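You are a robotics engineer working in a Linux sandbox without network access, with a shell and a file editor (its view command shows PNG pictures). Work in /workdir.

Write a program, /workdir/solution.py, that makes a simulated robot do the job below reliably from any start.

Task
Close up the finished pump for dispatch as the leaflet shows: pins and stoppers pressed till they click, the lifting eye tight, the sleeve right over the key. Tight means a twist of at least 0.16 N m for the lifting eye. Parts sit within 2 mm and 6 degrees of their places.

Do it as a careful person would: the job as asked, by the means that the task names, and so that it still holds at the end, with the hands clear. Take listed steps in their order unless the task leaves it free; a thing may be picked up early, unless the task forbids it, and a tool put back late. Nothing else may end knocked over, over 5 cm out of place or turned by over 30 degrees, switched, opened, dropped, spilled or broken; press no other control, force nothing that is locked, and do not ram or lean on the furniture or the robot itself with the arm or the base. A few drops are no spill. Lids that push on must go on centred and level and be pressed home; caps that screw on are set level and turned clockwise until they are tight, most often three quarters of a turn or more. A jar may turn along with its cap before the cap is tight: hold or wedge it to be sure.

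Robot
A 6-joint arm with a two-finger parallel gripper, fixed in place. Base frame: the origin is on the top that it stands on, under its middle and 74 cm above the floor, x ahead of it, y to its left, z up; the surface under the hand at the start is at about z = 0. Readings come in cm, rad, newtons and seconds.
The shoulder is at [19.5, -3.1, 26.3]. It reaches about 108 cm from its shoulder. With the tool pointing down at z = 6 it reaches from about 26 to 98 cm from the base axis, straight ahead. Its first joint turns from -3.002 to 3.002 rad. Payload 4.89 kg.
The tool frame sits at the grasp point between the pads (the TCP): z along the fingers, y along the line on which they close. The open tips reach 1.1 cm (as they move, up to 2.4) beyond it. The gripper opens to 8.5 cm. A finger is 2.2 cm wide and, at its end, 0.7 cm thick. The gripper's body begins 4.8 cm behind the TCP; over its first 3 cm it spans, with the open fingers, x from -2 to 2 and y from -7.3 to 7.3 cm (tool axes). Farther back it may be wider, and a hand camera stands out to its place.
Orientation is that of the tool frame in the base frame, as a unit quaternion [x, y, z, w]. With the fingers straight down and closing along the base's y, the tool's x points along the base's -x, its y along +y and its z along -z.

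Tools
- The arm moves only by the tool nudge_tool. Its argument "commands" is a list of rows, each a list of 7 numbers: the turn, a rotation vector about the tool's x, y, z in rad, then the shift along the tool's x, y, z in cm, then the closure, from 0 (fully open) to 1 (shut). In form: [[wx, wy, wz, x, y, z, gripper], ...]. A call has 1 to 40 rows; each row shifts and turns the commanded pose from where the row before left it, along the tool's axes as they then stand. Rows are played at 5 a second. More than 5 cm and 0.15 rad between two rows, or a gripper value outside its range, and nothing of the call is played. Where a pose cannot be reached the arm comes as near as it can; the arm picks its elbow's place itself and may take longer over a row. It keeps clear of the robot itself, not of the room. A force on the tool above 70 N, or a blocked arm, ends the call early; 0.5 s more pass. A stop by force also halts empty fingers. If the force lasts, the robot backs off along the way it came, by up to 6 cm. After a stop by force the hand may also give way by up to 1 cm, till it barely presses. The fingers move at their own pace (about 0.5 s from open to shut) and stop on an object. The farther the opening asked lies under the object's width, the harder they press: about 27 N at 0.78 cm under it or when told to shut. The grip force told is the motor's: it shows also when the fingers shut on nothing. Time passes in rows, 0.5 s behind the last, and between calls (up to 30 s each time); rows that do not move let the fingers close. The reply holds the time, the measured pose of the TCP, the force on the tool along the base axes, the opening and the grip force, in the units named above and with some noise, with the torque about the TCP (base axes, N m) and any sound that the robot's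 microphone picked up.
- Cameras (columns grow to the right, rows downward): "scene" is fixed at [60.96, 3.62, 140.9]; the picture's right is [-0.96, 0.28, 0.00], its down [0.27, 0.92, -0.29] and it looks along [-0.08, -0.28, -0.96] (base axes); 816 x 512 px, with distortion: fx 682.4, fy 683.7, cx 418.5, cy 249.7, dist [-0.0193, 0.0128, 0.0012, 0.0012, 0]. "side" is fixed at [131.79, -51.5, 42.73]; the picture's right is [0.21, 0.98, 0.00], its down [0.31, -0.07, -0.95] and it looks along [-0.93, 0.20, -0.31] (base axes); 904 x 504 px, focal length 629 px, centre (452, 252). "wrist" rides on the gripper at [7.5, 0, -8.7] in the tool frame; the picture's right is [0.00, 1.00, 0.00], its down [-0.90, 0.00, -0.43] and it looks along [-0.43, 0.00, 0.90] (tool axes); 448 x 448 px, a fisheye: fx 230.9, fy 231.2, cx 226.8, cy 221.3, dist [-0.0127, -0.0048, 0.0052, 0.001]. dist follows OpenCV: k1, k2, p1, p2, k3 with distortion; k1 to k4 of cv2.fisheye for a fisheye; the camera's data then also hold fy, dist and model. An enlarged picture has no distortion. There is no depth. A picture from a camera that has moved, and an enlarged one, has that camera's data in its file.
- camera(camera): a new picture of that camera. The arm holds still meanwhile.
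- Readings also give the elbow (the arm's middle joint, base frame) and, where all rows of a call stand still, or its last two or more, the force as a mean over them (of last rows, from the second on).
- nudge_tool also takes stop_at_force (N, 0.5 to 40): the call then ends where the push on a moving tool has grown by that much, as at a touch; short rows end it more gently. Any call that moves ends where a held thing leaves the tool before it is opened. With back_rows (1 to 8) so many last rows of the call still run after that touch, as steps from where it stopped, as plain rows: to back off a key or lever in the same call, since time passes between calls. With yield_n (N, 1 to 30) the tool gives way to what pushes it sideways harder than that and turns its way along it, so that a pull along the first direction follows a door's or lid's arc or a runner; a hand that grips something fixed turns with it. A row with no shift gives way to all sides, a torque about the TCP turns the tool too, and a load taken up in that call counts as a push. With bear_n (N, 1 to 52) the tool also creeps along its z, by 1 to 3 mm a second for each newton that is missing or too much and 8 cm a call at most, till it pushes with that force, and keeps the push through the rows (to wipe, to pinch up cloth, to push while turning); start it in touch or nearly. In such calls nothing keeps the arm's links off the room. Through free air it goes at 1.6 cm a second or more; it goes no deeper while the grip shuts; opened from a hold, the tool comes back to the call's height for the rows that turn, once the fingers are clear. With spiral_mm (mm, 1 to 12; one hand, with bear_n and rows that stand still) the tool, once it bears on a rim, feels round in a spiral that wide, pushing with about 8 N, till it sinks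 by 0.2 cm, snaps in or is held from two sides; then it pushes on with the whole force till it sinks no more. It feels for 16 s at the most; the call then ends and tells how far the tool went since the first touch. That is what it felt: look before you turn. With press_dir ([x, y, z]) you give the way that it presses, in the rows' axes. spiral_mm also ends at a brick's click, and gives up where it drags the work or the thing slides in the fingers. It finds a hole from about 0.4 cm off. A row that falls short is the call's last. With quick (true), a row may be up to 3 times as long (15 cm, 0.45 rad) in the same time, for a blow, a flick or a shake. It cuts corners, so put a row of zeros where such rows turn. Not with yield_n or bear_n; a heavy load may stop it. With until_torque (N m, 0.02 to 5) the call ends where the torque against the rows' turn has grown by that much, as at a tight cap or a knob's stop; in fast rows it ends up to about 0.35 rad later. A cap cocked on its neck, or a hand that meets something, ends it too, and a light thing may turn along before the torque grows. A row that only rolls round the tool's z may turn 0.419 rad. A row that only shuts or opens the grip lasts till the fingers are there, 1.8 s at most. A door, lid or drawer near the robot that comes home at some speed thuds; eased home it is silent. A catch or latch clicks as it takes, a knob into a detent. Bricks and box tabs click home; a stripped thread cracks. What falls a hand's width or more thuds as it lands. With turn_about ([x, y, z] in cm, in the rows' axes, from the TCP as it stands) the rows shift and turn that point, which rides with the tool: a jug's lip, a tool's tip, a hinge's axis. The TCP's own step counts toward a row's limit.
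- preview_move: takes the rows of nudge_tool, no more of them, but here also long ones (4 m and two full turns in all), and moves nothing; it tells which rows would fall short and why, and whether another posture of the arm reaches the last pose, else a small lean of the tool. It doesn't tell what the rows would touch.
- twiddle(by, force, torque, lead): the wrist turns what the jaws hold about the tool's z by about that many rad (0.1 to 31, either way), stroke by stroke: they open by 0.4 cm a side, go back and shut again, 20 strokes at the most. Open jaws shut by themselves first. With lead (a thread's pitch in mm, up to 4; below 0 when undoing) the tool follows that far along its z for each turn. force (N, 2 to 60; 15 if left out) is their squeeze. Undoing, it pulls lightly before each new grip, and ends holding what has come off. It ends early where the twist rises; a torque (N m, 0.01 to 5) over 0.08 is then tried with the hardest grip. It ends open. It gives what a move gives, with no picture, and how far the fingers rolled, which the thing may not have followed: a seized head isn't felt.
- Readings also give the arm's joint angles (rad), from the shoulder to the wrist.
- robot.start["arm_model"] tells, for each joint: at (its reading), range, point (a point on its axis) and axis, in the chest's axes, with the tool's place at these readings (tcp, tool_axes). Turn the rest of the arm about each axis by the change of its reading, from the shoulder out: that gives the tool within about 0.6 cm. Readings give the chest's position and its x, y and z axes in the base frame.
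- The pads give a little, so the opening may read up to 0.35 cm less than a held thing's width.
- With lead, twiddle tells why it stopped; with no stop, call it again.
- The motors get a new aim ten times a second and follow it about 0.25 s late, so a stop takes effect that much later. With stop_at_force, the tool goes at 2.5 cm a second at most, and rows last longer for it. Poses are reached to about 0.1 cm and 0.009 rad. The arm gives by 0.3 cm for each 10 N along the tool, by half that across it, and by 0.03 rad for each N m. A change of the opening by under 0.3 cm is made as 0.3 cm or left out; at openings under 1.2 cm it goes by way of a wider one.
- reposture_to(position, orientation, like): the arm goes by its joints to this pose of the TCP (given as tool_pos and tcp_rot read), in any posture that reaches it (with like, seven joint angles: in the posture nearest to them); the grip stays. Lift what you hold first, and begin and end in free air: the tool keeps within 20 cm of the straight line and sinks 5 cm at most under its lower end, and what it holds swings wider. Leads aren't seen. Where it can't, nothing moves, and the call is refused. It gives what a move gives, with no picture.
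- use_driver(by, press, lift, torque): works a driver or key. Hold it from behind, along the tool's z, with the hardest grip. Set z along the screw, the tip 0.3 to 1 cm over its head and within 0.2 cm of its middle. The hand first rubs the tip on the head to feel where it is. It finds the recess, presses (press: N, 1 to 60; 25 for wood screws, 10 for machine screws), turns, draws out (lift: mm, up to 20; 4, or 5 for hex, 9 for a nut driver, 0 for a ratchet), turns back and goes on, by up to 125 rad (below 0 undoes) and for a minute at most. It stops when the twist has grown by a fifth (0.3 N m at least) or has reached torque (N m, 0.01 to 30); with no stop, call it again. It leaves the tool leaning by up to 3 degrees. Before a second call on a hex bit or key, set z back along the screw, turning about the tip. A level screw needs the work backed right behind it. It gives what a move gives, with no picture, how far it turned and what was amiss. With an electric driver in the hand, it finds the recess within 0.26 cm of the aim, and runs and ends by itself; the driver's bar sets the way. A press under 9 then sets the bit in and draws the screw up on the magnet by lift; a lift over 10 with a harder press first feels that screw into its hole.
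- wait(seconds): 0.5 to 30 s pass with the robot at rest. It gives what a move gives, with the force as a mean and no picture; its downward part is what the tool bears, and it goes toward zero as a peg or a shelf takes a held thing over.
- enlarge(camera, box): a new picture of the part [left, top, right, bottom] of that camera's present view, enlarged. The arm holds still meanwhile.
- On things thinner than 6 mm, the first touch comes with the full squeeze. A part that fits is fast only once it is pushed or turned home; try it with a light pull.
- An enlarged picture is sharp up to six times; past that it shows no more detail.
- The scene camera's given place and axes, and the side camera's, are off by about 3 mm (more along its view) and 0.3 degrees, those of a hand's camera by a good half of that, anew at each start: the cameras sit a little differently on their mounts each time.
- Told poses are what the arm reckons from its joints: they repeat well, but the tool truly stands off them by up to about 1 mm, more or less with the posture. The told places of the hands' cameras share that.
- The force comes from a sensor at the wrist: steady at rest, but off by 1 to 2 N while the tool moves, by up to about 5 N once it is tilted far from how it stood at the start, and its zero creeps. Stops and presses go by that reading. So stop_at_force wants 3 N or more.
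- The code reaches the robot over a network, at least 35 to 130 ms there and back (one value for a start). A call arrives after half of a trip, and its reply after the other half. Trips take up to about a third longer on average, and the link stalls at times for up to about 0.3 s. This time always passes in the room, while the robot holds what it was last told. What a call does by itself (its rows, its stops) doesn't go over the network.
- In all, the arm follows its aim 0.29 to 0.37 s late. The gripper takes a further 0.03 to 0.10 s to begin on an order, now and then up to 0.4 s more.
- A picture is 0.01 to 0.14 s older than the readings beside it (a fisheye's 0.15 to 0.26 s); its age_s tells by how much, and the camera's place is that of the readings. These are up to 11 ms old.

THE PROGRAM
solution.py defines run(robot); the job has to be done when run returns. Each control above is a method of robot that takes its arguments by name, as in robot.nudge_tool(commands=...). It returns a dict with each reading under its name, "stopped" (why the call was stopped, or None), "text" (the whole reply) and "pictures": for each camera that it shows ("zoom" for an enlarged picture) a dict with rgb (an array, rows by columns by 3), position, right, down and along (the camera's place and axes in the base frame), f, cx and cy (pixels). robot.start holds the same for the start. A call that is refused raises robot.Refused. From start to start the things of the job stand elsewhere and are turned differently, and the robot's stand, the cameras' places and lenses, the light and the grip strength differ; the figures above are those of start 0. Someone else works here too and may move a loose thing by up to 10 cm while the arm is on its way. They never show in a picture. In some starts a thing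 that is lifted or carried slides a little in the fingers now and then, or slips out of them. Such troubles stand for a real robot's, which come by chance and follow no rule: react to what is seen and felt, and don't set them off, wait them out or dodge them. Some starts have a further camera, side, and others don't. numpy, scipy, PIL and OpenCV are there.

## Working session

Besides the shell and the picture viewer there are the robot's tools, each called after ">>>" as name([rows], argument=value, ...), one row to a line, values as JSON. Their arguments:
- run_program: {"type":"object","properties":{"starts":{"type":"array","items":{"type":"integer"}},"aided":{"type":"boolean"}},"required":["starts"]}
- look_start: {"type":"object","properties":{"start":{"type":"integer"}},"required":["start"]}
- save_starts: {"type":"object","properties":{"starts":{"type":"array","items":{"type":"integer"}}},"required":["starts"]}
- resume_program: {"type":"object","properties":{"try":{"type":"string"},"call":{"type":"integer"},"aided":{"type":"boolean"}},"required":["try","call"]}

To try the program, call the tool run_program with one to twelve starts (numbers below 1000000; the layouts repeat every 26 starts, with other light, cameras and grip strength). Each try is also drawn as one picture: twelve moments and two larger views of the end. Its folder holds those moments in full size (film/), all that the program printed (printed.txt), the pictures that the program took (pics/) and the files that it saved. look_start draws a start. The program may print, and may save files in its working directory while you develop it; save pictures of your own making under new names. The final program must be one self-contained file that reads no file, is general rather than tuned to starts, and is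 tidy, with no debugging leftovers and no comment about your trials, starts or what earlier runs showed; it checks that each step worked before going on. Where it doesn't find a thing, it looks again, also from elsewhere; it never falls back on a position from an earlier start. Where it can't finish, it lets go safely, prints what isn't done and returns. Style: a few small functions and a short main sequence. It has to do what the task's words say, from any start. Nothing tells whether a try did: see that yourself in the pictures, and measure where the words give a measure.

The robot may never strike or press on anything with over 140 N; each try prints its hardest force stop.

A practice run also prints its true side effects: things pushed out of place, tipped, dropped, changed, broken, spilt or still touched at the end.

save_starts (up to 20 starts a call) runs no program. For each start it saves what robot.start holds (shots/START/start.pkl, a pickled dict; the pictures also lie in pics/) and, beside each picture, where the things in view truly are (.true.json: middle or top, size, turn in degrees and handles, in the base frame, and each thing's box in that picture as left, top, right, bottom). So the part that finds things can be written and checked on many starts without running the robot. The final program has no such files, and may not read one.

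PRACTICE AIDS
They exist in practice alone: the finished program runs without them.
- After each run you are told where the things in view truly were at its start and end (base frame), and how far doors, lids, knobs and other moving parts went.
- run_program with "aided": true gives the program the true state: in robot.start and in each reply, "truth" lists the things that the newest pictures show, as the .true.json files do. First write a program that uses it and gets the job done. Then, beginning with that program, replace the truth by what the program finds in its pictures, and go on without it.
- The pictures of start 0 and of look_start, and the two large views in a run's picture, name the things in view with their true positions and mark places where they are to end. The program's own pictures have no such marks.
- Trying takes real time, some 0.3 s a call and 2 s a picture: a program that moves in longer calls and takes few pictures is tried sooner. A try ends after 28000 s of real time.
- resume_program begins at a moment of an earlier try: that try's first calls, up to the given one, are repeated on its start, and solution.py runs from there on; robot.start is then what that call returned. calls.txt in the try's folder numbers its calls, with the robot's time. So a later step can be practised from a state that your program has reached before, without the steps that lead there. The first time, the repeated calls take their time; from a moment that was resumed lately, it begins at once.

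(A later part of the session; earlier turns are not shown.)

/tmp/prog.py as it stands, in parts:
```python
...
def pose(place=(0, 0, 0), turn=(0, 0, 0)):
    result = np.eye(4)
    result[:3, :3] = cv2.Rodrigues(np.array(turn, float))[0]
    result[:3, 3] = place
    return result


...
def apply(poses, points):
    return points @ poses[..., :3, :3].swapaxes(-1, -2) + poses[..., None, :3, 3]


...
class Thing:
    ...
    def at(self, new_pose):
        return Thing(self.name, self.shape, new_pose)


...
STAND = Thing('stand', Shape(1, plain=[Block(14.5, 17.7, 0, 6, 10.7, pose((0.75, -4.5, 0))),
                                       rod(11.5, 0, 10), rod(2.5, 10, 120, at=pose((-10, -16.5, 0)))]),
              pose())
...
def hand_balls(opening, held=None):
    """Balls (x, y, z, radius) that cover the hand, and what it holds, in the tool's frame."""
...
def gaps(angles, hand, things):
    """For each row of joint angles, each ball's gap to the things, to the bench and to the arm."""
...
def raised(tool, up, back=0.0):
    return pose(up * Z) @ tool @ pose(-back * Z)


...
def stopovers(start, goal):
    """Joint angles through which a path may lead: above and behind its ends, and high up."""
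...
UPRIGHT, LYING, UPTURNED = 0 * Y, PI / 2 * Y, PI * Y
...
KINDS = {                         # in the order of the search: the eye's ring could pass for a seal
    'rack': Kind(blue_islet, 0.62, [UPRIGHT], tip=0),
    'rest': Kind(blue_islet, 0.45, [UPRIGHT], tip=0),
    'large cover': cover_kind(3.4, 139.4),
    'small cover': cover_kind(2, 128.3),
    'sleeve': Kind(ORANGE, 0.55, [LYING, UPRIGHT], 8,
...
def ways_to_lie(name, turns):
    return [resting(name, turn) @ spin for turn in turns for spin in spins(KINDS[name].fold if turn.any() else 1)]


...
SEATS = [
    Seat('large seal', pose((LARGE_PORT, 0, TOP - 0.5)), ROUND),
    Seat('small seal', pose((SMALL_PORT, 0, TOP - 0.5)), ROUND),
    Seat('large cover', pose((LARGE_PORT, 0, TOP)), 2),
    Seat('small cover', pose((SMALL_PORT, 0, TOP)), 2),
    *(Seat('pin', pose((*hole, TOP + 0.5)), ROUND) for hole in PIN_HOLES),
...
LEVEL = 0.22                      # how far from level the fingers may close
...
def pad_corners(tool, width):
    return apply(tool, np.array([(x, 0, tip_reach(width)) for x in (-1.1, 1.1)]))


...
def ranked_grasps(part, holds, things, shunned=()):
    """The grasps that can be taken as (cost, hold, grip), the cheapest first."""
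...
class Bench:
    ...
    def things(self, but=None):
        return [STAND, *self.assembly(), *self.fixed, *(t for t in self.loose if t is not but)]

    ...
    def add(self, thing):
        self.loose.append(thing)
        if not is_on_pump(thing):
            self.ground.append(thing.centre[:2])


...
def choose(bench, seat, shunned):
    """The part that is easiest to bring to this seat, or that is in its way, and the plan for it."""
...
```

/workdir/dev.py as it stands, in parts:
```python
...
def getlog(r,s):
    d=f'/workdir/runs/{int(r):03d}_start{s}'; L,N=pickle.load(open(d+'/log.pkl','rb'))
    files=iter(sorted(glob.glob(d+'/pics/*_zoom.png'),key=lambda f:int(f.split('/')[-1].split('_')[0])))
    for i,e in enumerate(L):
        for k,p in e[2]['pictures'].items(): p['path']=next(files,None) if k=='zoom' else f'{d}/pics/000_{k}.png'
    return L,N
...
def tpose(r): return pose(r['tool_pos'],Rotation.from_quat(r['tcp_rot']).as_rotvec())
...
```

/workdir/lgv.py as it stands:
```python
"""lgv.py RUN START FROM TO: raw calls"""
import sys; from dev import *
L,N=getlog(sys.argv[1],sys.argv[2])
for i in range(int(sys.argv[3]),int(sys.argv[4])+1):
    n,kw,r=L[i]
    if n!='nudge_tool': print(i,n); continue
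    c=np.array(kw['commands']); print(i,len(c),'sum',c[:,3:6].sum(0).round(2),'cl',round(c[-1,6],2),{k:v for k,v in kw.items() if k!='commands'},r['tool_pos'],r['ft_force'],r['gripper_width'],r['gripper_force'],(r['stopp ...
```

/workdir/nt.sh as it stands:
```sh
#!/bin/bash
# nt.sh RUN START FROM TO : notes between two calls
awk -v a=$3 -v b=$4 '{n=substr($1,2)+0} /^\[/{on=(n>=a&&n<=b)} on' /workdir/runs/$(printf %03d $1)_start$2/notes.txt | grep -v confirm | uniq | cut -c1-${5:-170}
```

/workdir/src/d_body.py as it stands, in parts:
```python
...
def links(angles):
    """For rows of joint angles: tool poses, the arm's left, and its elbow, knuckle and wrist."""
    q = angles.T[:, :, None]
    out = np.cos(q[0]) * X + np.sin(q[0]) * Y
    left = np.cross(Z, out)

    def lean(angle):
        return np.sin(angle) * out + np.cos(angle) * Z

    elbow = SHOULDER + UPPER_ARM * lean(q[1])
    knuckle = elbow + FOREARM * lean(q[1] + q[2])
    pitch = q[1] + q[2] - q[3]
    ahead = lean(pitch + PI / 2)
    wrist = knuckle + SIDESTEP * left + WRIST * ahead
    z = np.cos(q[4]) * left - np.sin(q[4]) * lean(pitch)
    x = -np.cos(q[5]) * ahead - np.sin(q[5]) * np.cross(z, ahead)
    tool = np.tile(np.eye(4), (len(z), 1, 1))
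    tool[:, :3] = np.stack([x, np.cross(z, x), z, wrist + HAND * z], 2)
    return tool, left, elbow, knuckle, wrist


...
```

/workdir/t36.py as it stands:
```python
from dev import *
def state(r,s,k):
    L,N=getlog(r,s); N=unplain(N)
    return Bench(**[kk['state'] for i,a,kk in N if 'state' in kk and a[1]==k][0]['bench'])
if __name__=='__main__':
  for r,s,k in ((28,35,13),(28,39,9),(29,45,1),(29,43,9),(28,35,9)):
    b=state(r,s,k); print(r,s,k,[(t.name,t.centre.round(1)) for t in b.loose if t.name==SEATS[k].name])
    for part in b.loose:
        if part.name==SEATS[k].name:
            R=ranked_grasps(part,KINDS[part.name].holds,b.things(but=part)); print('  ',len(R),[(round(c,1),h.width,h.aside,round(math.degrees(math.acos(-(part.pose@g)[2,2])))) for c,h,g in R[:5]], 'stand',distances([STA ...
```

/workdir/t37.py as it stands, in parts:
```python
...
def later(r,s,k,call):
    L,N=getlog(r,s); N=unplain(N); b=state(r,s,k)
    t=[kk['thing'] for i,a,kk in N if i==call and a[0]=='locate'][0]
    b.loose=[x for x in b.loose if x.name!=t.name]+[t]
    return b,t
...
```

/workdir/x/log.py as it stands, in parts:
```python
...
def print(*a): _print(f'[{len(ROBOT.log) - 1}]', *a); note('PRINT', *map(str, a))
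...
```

View /workdir/v/a.png

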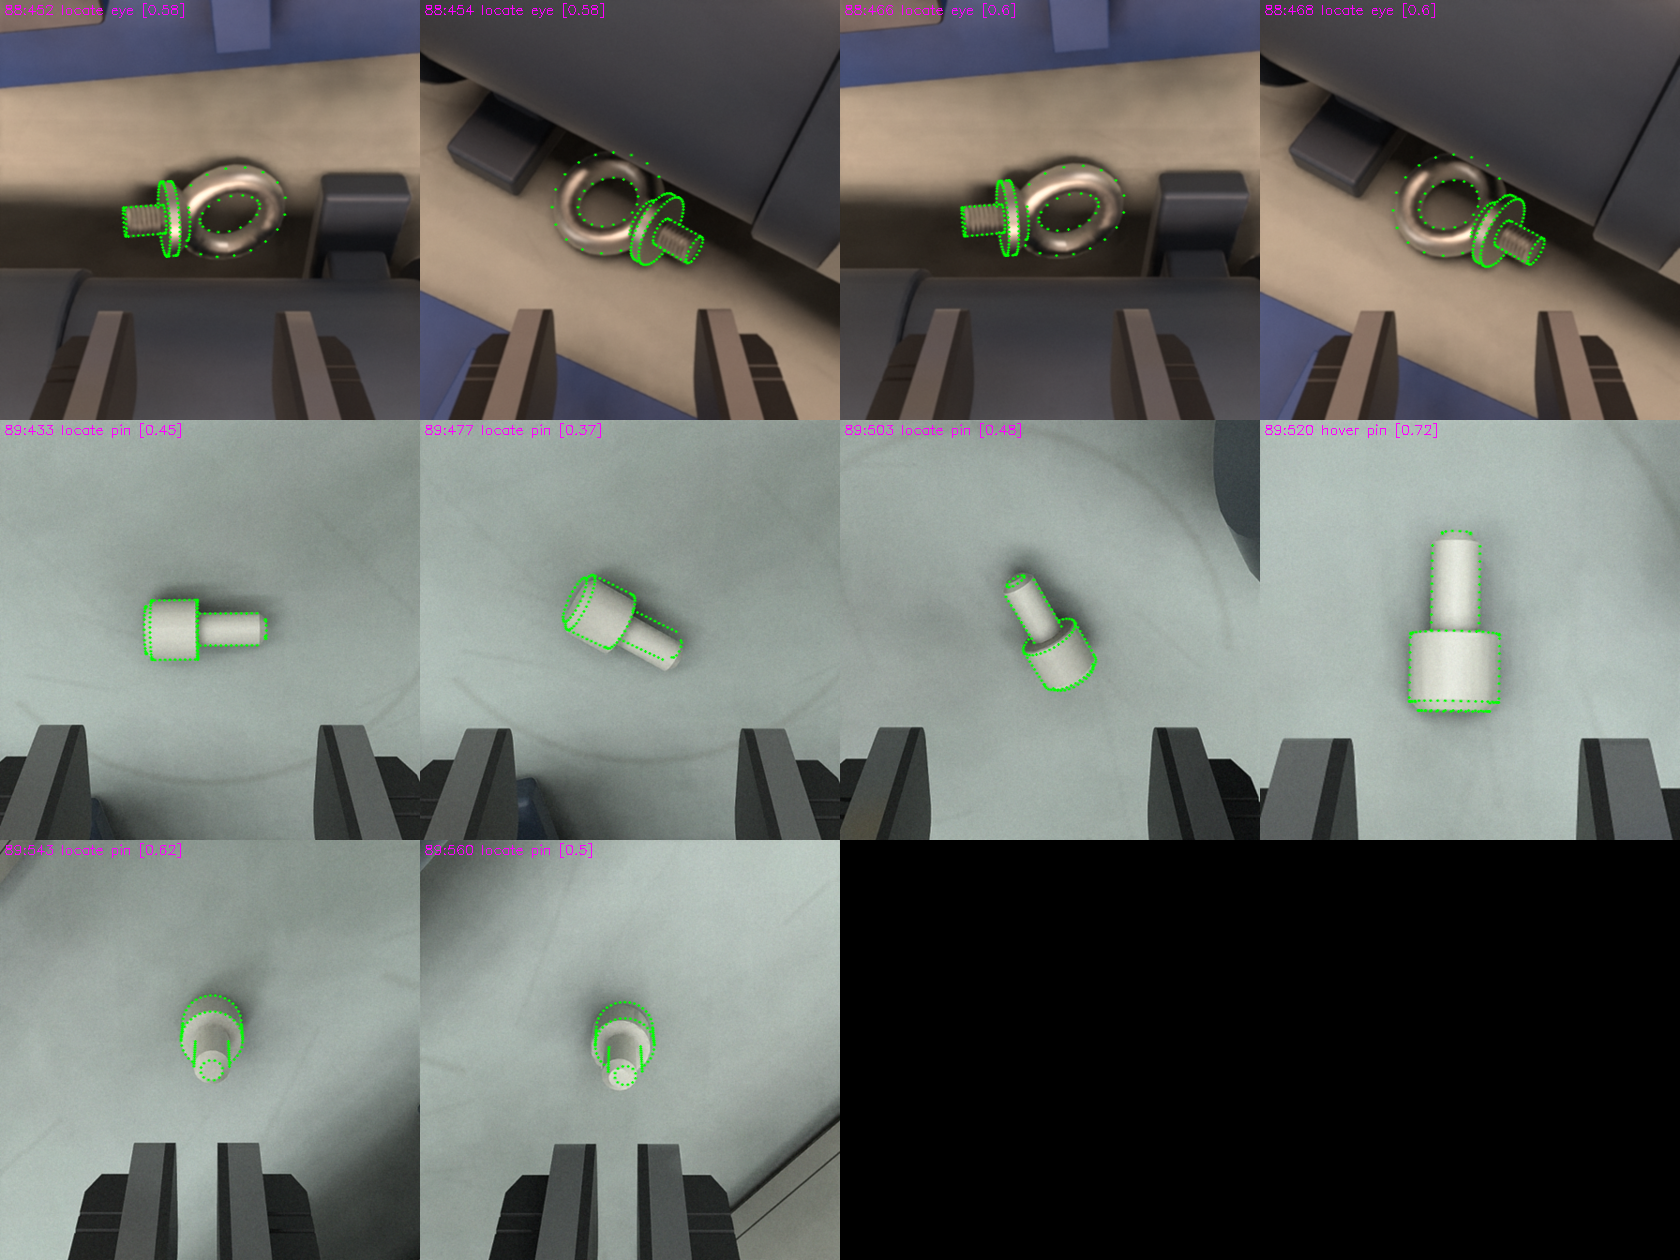

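```bash
cd /workdir && export OPENBLAS_NUM_THREADS=1 && cat mk.py x/e7.py x/only.py; cat > t38.py <<'EOF'
from t37 import *
L,N=getlog(31,89)
for i in (247,248,324,325): print(i,L[i][2]['text'][-260:].replace('\n',' | ') if i==325 else '',L[i][2].get('joint angles'))
q=np.array(L[325][2]['joint angles'])[[0,1,3,4,5,6]]; g=gaps(q[None],hand_balls(2.3),[STAND]); print(g[2].min(),g[2].argmin(),g[0].min(),g[0].argmin())
b=state(31,89,7); p,plan=choose(b,SEATS[7],[]); b.loose.remove(p)
start=raised(p.pose@plan.grip,3.5); goal=plan.goal@pose(3.6*Z)@plan.grip; held=p.at(inv(plan.grip)); hand=hand_balls(1.4,held)
nodes=stopovers(start,goal); sp=np.column_stack([gap.min(1) for gap in gaps(nodes,hand,b.things())]); print(np.c_[nodes,sp].round(2))
b,t=later(31,89,9,543); R=ranked_grasps(t,KINDS['pin'].holds,b.things(but=t)); lies=ways_to_lie('pin',[LYING])
seen=set()
for c,h,g in R:
    key=(h.height,h.width,round(math.degrees(math.acos(-(t.pose@g)[2,2]))))
    if key in seen: continue
    seen.add(key); ok=[l for l in lies if abs((l@g)[2,1])<LEVEL and (l@g)[2,2]<-0.45]
    print(key,len(ok),[round(0.1-pad_corners(l@g,h.gripped)[:,2].min(),2) for l in ok][:2])
EOF
python t38.py
```

```text
"""mk.py RUN START SEAT [LAST] [extra files]: builds a solution.py that resumes at that seat"""
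import sys,pickle,base64,os
r,s,seat=map(int,sys.argv[1:4]); last=int(sys.argv[4]) if len(sys.argv)>4 else 99
L,N=pickle.load(open(f'/workdir/runs/{r:03d}_start{s}/log.pkl','rb'))
i,a,k=[n for n in N if n[1][0]=='STATE' and n[1][1]==seat][-1]
open('x/res.py','w').write(f"\n\nimport pickle, base64\nRESUME = pickle.loads(base64.b64decode({base64.b64encode(pickle.dumps(dict(call=i,seat=seat,last=last,state=k['state'])))!r}))\n")
os.system('./build.sh x/res.py '+' '.join(sys.argv[5:])+' x/log.py'); print(f'resume {r:03d}_start{s} call {i}')


_pick_up, _dropped, _rng = pick_up, set(), np.random.default_rng()
def pick_up(arm, bench, part, plan):
    _pick_up(arm, bench, part, plan)
    if part.name not in _dropped:
        _dropped.add(part.name); here = arm.pose
        for _ in range(30):
            tool = pose([*_rng.uniform(-2, 2, 2), _rng.uniform(1, 4)]) @ here @ pose(turn=_rng.uniform(-0.9, 0.9, 3))
            if crowding(tool[None], hand_balls(8.5, arm.held), bench.things())[0] < 3: break
        else: tool = here
        arm.move(tool); arm.grip(plan.hold.wide + 1); note('DROP', part.name, arm.pose[:3, 3]); arm.held = None
        raise Setback('test drop')
ONLY = [2, 3, 4, 10, 12, 13, 14]
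247  [-1.662, 0.37, 0.0, 2.702, 3.067, 1.569, 2.073]
248  [-1.66, 0.178, 0.0, 2.691, 2.866, 1.569, 2.075]
324  None
325 s far as the arm can: row 2 (row 2: the arm would meet the robot's body; short by 1.4 cm and 0.0 rad) | joints allow a turn about the tool's z of: [2.443, -3.491] | chest position: [-0.01, -0.0, 26.3] | chest axes: [[1.0, 0.0, 0.0], [0.0, 1.0, 0.0], [0.0, 0.0, 1.0]] [-1.857, 0.229, 0.0, 2.63, 2.854, 1.569, 0.513]
5.4164913014925595 45 0.39379795608774937 106
[[-1.66  0.18  2.69  2.87  1.57  2.08  2.2   3.3   3.16]
 [-1.92  0.7   1.78  0.91  0.62  0.    0.98 11.74  5.2 ]
 [-1.66 -0.01  2.66  2.65  1.57  2.08  2.2   7.3   4.41]
 [-1.66 -0.09  2.63  2.54  1.57  2.08  2.2   9.3   5.3 ]
 [-1.66 -0.2   2.59  2.39  1.57  2.08  2.2  12.3   6.36]
 [-1.66 -0.42  2.43  2.01  1.57  2.08  2.2  21.3   6.36]
 [-1.66 -0.38  2.47  2.09  1.57  2.08  2.2  19.3   6.36]
 [-1.66 -0.38  2.47  2.09  1.57  2.08  2.2  19.3   6.36]
 [-1.66 -0.51  2.21  1.7   1.57  2.08  2.2  31.3   6.36]
 [-1.92  0.62  1.78  0.83  0.62  0.   -0.2  15.74  5.2 ]
 [-2.01  0.74  1.71  0.87  0.71  0.   -0.44 11.74  5.29]
 [-1.92  0.54  1.75  0.72  0.62  0.   -0.92 20.74  5.2 ]
 [-2.05  0.61  1.63  0.67  0.75  0.   -3.37 20.74  5.33]
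 [-1.92  0.44  1.69  0.56  0.62  0.   -0.88 27.74  5.2 ]
 [-2.14  0.82  1.53  0.78  0.83  0.   -2.31 11.74  5.42]
 [-1.92  0.33  1.52  0.28  0.62  0.   -0.75 33.72  5.2 ]
 [-1.72  0.09  2.41  2.11  1.33  1.56  2.2   8.68  6.07]
 [-1.72 -0.08  2.33  1.85  1.33  1.56  2.2  15.68  6.07]
 [-1.72 -0.23  2.15  1.53  1.33  1.56  2.2  25.68  6.07]
 [-1.79  0.27  2.2   1.68  1.09  1.04  1.76 11.44  5.74]
 [-1.79  0.13  2.13  1.47  1.09  1.04  1.76 18.44  5.74]
 [-1.79 -0.01  1.98  1.18  1.09  1.04  1.89 28.44  5.74]
 [-1.86  0.43  1.98  1.23  0.85  0.52  0.42 16.26  5.45]
 [-1.86  0.3   1.92  1.05  0.85  0.52  0.41 23.26  5.45]
 [-1.86  0.18  1.79  0.79  0.85  0.52  0.44 33.26  5.45]
 [-1.66  0.    1.65  1.65  1.57  2.08  2.2  34.47  6.36]
 [-1.66  0.3   1.35  1.65  1.57  2.08  2.2  33.83  6.36]
 [-1.79  0.    1.65  1.65  1.57  1.04  1.73 34.47  6.36]
 [-1.79  0.3   1.35  1.65  1.57  1.04  1.92 33.83  6.36]
 [-1.92  0.    1.65  1.65  1.57  0.   -0.85 34.47  6.36]
 [-1.92  0.3   1.35  1.65  1.57  0.   -0.87 33.83  6.36]]
(0.65, 1.4, 15) 0 []
(0.65, 1.4, 0) 0 []
(0.65, 1.4, 30) 1 [np.float64(1.02)]
(0.65, 1.4, 38) 1 [np.float64(1.01)]
(0.9, 1.4, 15) 0 []
(0.9, 1.4, 0) 0 []
(0.9, 1.4, 30) 1 [np.float64(1.02)]
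```

```bash
cd /workdir && ./nt.sh 31 82 232 480 170 | grep -E "PLAN|PRINT|hover|gripped|STATE|locate|HEARD"; ./nt.sh 31 78 320 345 170 | grep -E "PLAN|PRINT|hover|gripped|STATE|locate|HEARD"; ./nt.sh 31 87 332 360 170 | grep -E "PLAN|PRINT|hover|gripped|STATE|locate|HEARD"; grep -h "examine key\|examine sleeve" runs/03[01]*/notes.txt | awk 'NR%2' | sed 's/.*examine//' | cut -c1-140
```

```text
[233] locate pin 0.25 [ 52.37 -52.86   7.43] [ 0.71 -0.71 -0.07]
[238] locate pin 0.03 [ 51.64 -50.39   0.7 ] [-0.07  1.    0.  ]
[238] PLAN pin 9.59 False [25.21 -6.92  0.7 ] width 2.85 tilts [38. 24.]
[241] hover pin 0.66 [ 0.01 -0.26  0.  ]  0.34 1.0
[243] gripped 3.74 0.1 2.85 [ 0.19  0.01 -0.64] False
[245] PRINT pin: the fingers missed the pin
[265] locate pin 0.68 [25.26 -7.13  0.7 ] [0.66 0.75 0.  ]
[269] locate pin 0.1 [ 34.26 -18.9    1.32] [0.27 0.5  0.82]
[273] locate pin 0.07 [ 25.65 -15.98   1.23] [0.45 0.33 0.83]
[279] PLAN pin 3.13 True [ 46.21 -66.39   0.7 ] width 1.4 tilts [38. 52.]
[282] hover pin 0.41 [ 0.1 -0.  -0. ]  0.35 1.0
[286] gripped 1.36 25.0 1.4 [-0.01  0.03 -0.  ] True
[304] STATE 7 pin 229
[304] PLAN pin 9.36 False [25.26 -7.13  0.7 ] width 2.85 tilts [38. 24.]
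[307] hover pin 0.64 [ 0.02 -0.05 -0.  ]  0.42 1.0
[309] gripped 3.81 0.1 2.85 [ 0.22 -0.01 -0.8 ] False
[311] PRINT pin: the fingers missed the pin
[331] locate pin 0.64 [25.27 -7.13  0.7 ] [0.66 0.75 0.  ]
[331] PLAN pin 9.6 False [ 31.79 -26.12   0.7 ] width 1.4 tilts [15. 15.]
[334] hover pin 0.66 [-0.05 -0.05  0.  ]  0.66 1.0
[338] gripped 1.36 25.6 1.4 [-0.02  0.    0.01] True
[350] locate pin 0.59 [ 44.97 -59.77   0.69] [ 0.5  -0.87  0.  ]
[350] PLAN pin 3.09 True [ 44.97 -59.77   0.69] width 1.4 tilts [30. 60.]
[353] hover pin 0.77 [0.01 0.08 0.  ]  0.77 1.0
[357] gripped 1.4 25.9 1.4 [-0.01  0.03  0.01] True
[376] STATE 8 pin 287
[376] PLAN pin 9.44 False [25.27 -7.13  0.7 ] width 2.85 tilts [38. 24.]
[379] hover pin 0.63 [ 0.01 -0.03  0.  ]  0.43 1.0
[381] gripped 3.81 0.0 2.85 [ 0.21 -0.05 -0.4 ] False
[383] PRINT pin: the fingers missed the pin
[402] locate pin 0.66 [25.24 -7.14  0.71] [0.66 0.75 0.  ]
[402] PLAN pin 10.03 False [ 28.77 -28.74   0.7 ] width 2.85 tilts [15.  5.]
[405] hover pin 0.57 [-0.04 -0.08  0.  ]  0.57 1.0
[409] gripped 2.87 27.0 2.85 [-0.1   0.05 -0.05] True
[421] locate pin 0.59 [ 52.01 -63.76   0.73] [ 1.   -0.02  0.  ]
[421] PLAN pin 3.46 True [ 52.01 -63.76   0.73] width 1.4 tilts [30. 60.]
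[424] hover pin 0.77 [ 0.03 -0.03  0.  ]  0.77 1.0
[428] gripped 1.36 25.0 1.4 [-0.03  0.06  0.01] True
[447] STATE 9 pin 335
[447] PLAN pin 9.37 False [25.24 -7.14  0.71] width 2.85 tilts [38. 24.]
[450] hover pin 0.64 [ 0.02 -0.05 -0.  ]  0.65 1.0
[453] gripped 3.81 0.0 2.85 [ 0.22  0.01 -0.77] False
[455] PRINT pin: the fingers missed the pin
[473] locate pin 0.67 [25.25 -7.14  0.69] [0.65 0.76 0.  ]
[473] PLAN pin 12.34 False [25.25 -7.14  0.69] width 2.85 tilts [30. 17.]
[476] hover pin 0.69 [ 0.01 -0.02  0.  ]  0.69 1.0
[480] gripped 2.87 27.7 2.85 [-0.01 -0.04  0.06] True
[321] STATE 10 stopper 150
[321] PLAN stopper 0.34 True [ 20.97 -42.45   1.1 ] width 1.96 tilts [0. 0.]
[324] hover stopper 0.9 [-0.01 -0.07  0.  ]  0.9 1.0
[328] gripped 1.2 0.1 1.96 [ 0.01 -0.07 -0.03] True
[330] PRINT stopper: the fingers missed the stopper
[333] STATE 11 stopper 154
[333] PLAN stopper 0.27 True [90.89 -9.96  1.1 ] width 1.96 tilts [0. 0.]
[336] hover stopper 0.89 [-0.03 -0.06 -0.  ]  0.9 1.0
[340] gripped 1.2 0.1 1.96 [ 0.02 -0.02 -0.02] True
[342] PRINT stopper: the fingers missed the stopper
[358] locate stopper 0.91 [91.65 -1.1   1.12] [0. 0. 1.]
[358] PLAN stopper 0.27 True [91.65 -1.1   1.12] width 1.96 tilts [0. 0.]
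 key 0.82 0.84 [0.82 0.82] [0.05 0.01 0.05] [-0. -0.  0.]
 sleeve 0.75 0.73 [ 0.75  0.75  0.52  0.15  0.03  0.   -0.02 -0.02 -0.08  0.08  0.08] [-0.04 -0.02  0.02] [ 0.   -0.01 -0.02]
 key 0.79 0.82 [0.5  0.79] [0.06 0.04 0.1 ] [0.02 0.02 0.01]
 sleeve 0.78 0.85 [ 0.78  0.77  0.13  0.11 -0.04  0.01  0.02 -0.05 -0.09  0.03  0.06] [0.01 0.06 0.  ] [ 0.   -0.01  0.03]
 key 0.8 0.76 [0.8  0.43] [-0.    0.02 -0.01] [-0.   -0.    0.01]
 sleeve 0.84 0.84 [ 0.84  0.84  0.2   0.15  0.03  0.03  0.03  0.02 -0.05 -0.07  0.11] [-0.04  0.03  0.02] [ 0.   -0.01 -0.01]
 key 0.77 0.76 [0.66 0.77] [ 0.06 -0.01  0.  ] [-0.04  0.01  0.01]
 sleeve 0.85 0.84 [ 0.85  0.85  0.2   0.15  0.03  0.02  0.02  0.02 -0.05 -0.07  0.11] [-0.05  0.02  0.01] [ 0.   -0.01 -0.01]
 key 0.81 0.93 [0.81 0.42] [-0.06 -0.01 -0.03] [-0.01 -0.02  0.  ]
 sleeve 0.81 0.88 [ 0.81  0.81  0.23  0.16  0.    0.02 -0.03 -0.01 -0.11 -0.1   0.06] [-0.09  0.01  0.03] [ 0.   -0.01 -0.  ]
 key 0.79 0.85 [0.79 0.76] [0.04 0.02 0.02] [-0.   -0.    0.01]
 sleeve 0.73 0.71 [ 0.73  0.73  0.41  0.14 -0.03 -0.02 -0.03 -0.02 -0.1   0.09  0.09] [-0.07  0.01  0.03] [-0.   -0.01  0.02]
 key 0.75 0.86 [0.75 0.74] [0.01 0.02 0.04] [ 0.  0. -0.]
 sleeve 0.76 0.73 [ 0.76  0.76  0.45  0.14 -0.   -0.   -0.   -0.01 -0.08  0.09  0.09] [-0.02 -0.02  0.07] [-0.   -0.01  0.03]
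 key 0.8 0.92 [0.8  0.56] [-0.08  0.02 -0.1 ] [-0.01  0.    0.01]
 sleeve 0.8 0.86 [ 0.8   0.8   0.24  0.13  0.01  0.   -0.01 -0.02 -0.09 -0.09  0.08] [-0.08  0.02  0.02] [ 0.   -0.01 -0.02]
 key 0.7 0.8 [0.7  0.36] [-0.   -0.04 -0.05] [-0.   -0.01  0.01]
 sleeve 0.88 0.86 [ 0.88  0.88  0.25  0.11  0.05  0.04  0.02  0.03 -0.04 -0.05  0.03] [-0.03 -0.01  0.1 ] [ 0.   -0.01 -0.02]
 key 0.81 0.85 [0.81 0.78] [ 0.04 -0.    0.09] [ 0.   -0.01  0.01]
 sleeve 0.8 0.87 [ 0.8   0.8   0.18  0.12 -0.03  0.04  0.03 -0.01 -0.08 -0.09  0.06] [-0.   -0.    0.06] [-0.   -0.02  0.02]
 key 0.86 0.9 [0.86 0.36] [ 0.   -0.02  0.02] [-0.  0.  0.]
 sleeve 0.84 0.87 [ 0.84  0.84  0.21  0.13  0.02  0.01 -0.02  0.01 -0.1  -0.1   0.06] [-0.02 -0.02  0.08] [-0.   -0.02  0.02]
 key 0.82 0.85 [0.82 0.81] [ 0.04 -0.02 -0.  ] [ 0.   -0.    0.01]
 sleeve 0.79 0.86 [ 0.79  0.79  0.2   0.08 -0.    0.02  0.02  0.01 -0.08 -0.08  0.11] [-0.07 -0.01  0.06] [-0.01 -0.01  0.06]
 key 0.44 0.85 [0.37 0.44] [ 0.57 -0.11  0.24] [-0.  0. -0.]
 key 0.75 0.89 [0.75 0.27] [-0.01 -0.04 -0.05] [-0.01  0.    0.01]
 sleeve 0.79 0.68 [ 0.79  0.79  0.6   0.1   0.03  0.05  0.04  0.04 -0.05  0.11  0.11] [-0.02 -0.02  0.06] [ 0.   -0.02 -0.  ]
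 key 0.76 0.84 [0.76 0.76] [-0.01  0.04  0.1 ] [ 0. -0. -0.]
 sleeve 0.87 0.87 [ 0.87  0.87  0.13  0.11 -0.03 -0.01  0.01 -0.03 -0.12 -0.14  0.01] [-0.02 -0.03  0.06] [-0.01 -0.01  0.06]
 key 0.72 0.83 [0.68 0.72] [-0.    0.04  0.1 ] [ 0.02 -0.    0.01]
 sleeve 0.78 0.85 [ 0.78  0.78  0.18  0.15  0.02  0.   -0.    0.   -0.1  -0.08  0.07] [-0.11  0.03  0.03] [-0.   -0.01  0.  ]
 key 0.76 0.75 [0.63 0.76] [-0.03  0.07  0.12] [-0.02  0.01  0.01]
 sleeve 0.8 0.73 [ 0.8   0.8   0.32 -0.01 -0.04 -0.03 -0.02 -0.03 -0.1   0.11  0.12] [-0.06  0.13 -0.01] [-0.   -0.01  0.  ]
 key 0.87 0.87 [0.85 0.87] [0.06 0.02 0.  ] [0.   0.   0.01]
 sleeve 0.88 0.9 [ 0.85  0.88  0.21  0.18  0.04  0.02  0.01  0.02 -0.02 -0.05  0.11] [-0.07  0.    0.06] [-0.   -0.02  0.03]
 key 0.81 0.86 [0.81 0.81] [0.02 0.01 0.07] [-0.01  0.    0.01]
 sleeve 0.79 0.86 [ 0.79  0.79  0.17  0.15  0.    0.05  0.02  0.01 -0.08 -0.08  0.09] [-0.08  0.04  0.04] [ 0.   -0.01 -0.  ]
```

```bash
cd /workdir && export OPENBLAS_NUM_THREADS=1; python lgv.py 31 82 241 244 | cut -c1-300; python lgv.py 31 82 307 310 | cut -c1-300;  python - <<'EOF'
from dev import *
for r,s in [(int(d.split('/')[-1][:3]),int(d.split('start')[-1])) for d in sorted(glob.glob('/workdir/runs/031_start*'))]:
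  L,N=getlog(r,s)
  for i,(n,kw,rep) in enumerate(L):
    if "robot's body" in rep.get('text',''):
        q=np.array(rep['joint angles'])[[0,1,3,4,5,6]]; h=hand_balls(rep['gripper_width']); g=gaps(q[None],h,[STAND]); k=g[0].argmin()
        print(s,i,q.round(2),'arm %.1f %d stand %.1f %d'%(g[2].min(),g[2].argmin(),g[0].min(),k), (apply(tpose(rep),h[:,:3])[k].round(1),h[k]) if k<len(h) else '', rep['text'].split("body;")[1][:30])
EOF
```

```text
241 enlarge
242 3 sum [-1.55 -0.06  4.59] cl 0.56 {} [25.86, -8.34, 4.29] [-1.0, 1.2, -0.4] 3.71 0.0 
243 10 sum [-0.48 -0.02  1.59] cl 0.56 {'stop_at_force': 5} [25.68, -8.03, 3.37] [-1.2, 1.6, -0.7] 3.74 0.1 stopped in row 8: the force on the tool changed by as much as was aske
244 1 sum [0. 0. 0.] cl 0.56 {} [25.68, -8.04, 3.38] [-1.4, 1.9, -0.7] 3.74 0.0 
307 enlarge
308 3 sum [-1.44 -0.04  4.8 ] cl 0.56 {} [25.94, -8.3, 4.26] [-1.2, 1.1, -0.7] 3.81 0.0 
309 10 sum [-0.47 -0.02  1.56] cl 0.56 {'stop_at_force': 5} [25.78, -8.08, 3.51] [-1.1, 1.5, -0.3] 3.81 0.1 stopped in row 7: the force on the tool changed by as much as was aske
310 1 sum [0. 0. 0.] cl 0.56 {} [25.78, -8.08, 3.51] [-0.9, 1.5, -0.1] 3.81 0.1 
89 325 [-1.86  0.23  2.63  2.85  1.57  0.51] arm 5.4 45 stand 0.4 106   short by 1.4 cm and 0.0 rad)
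```

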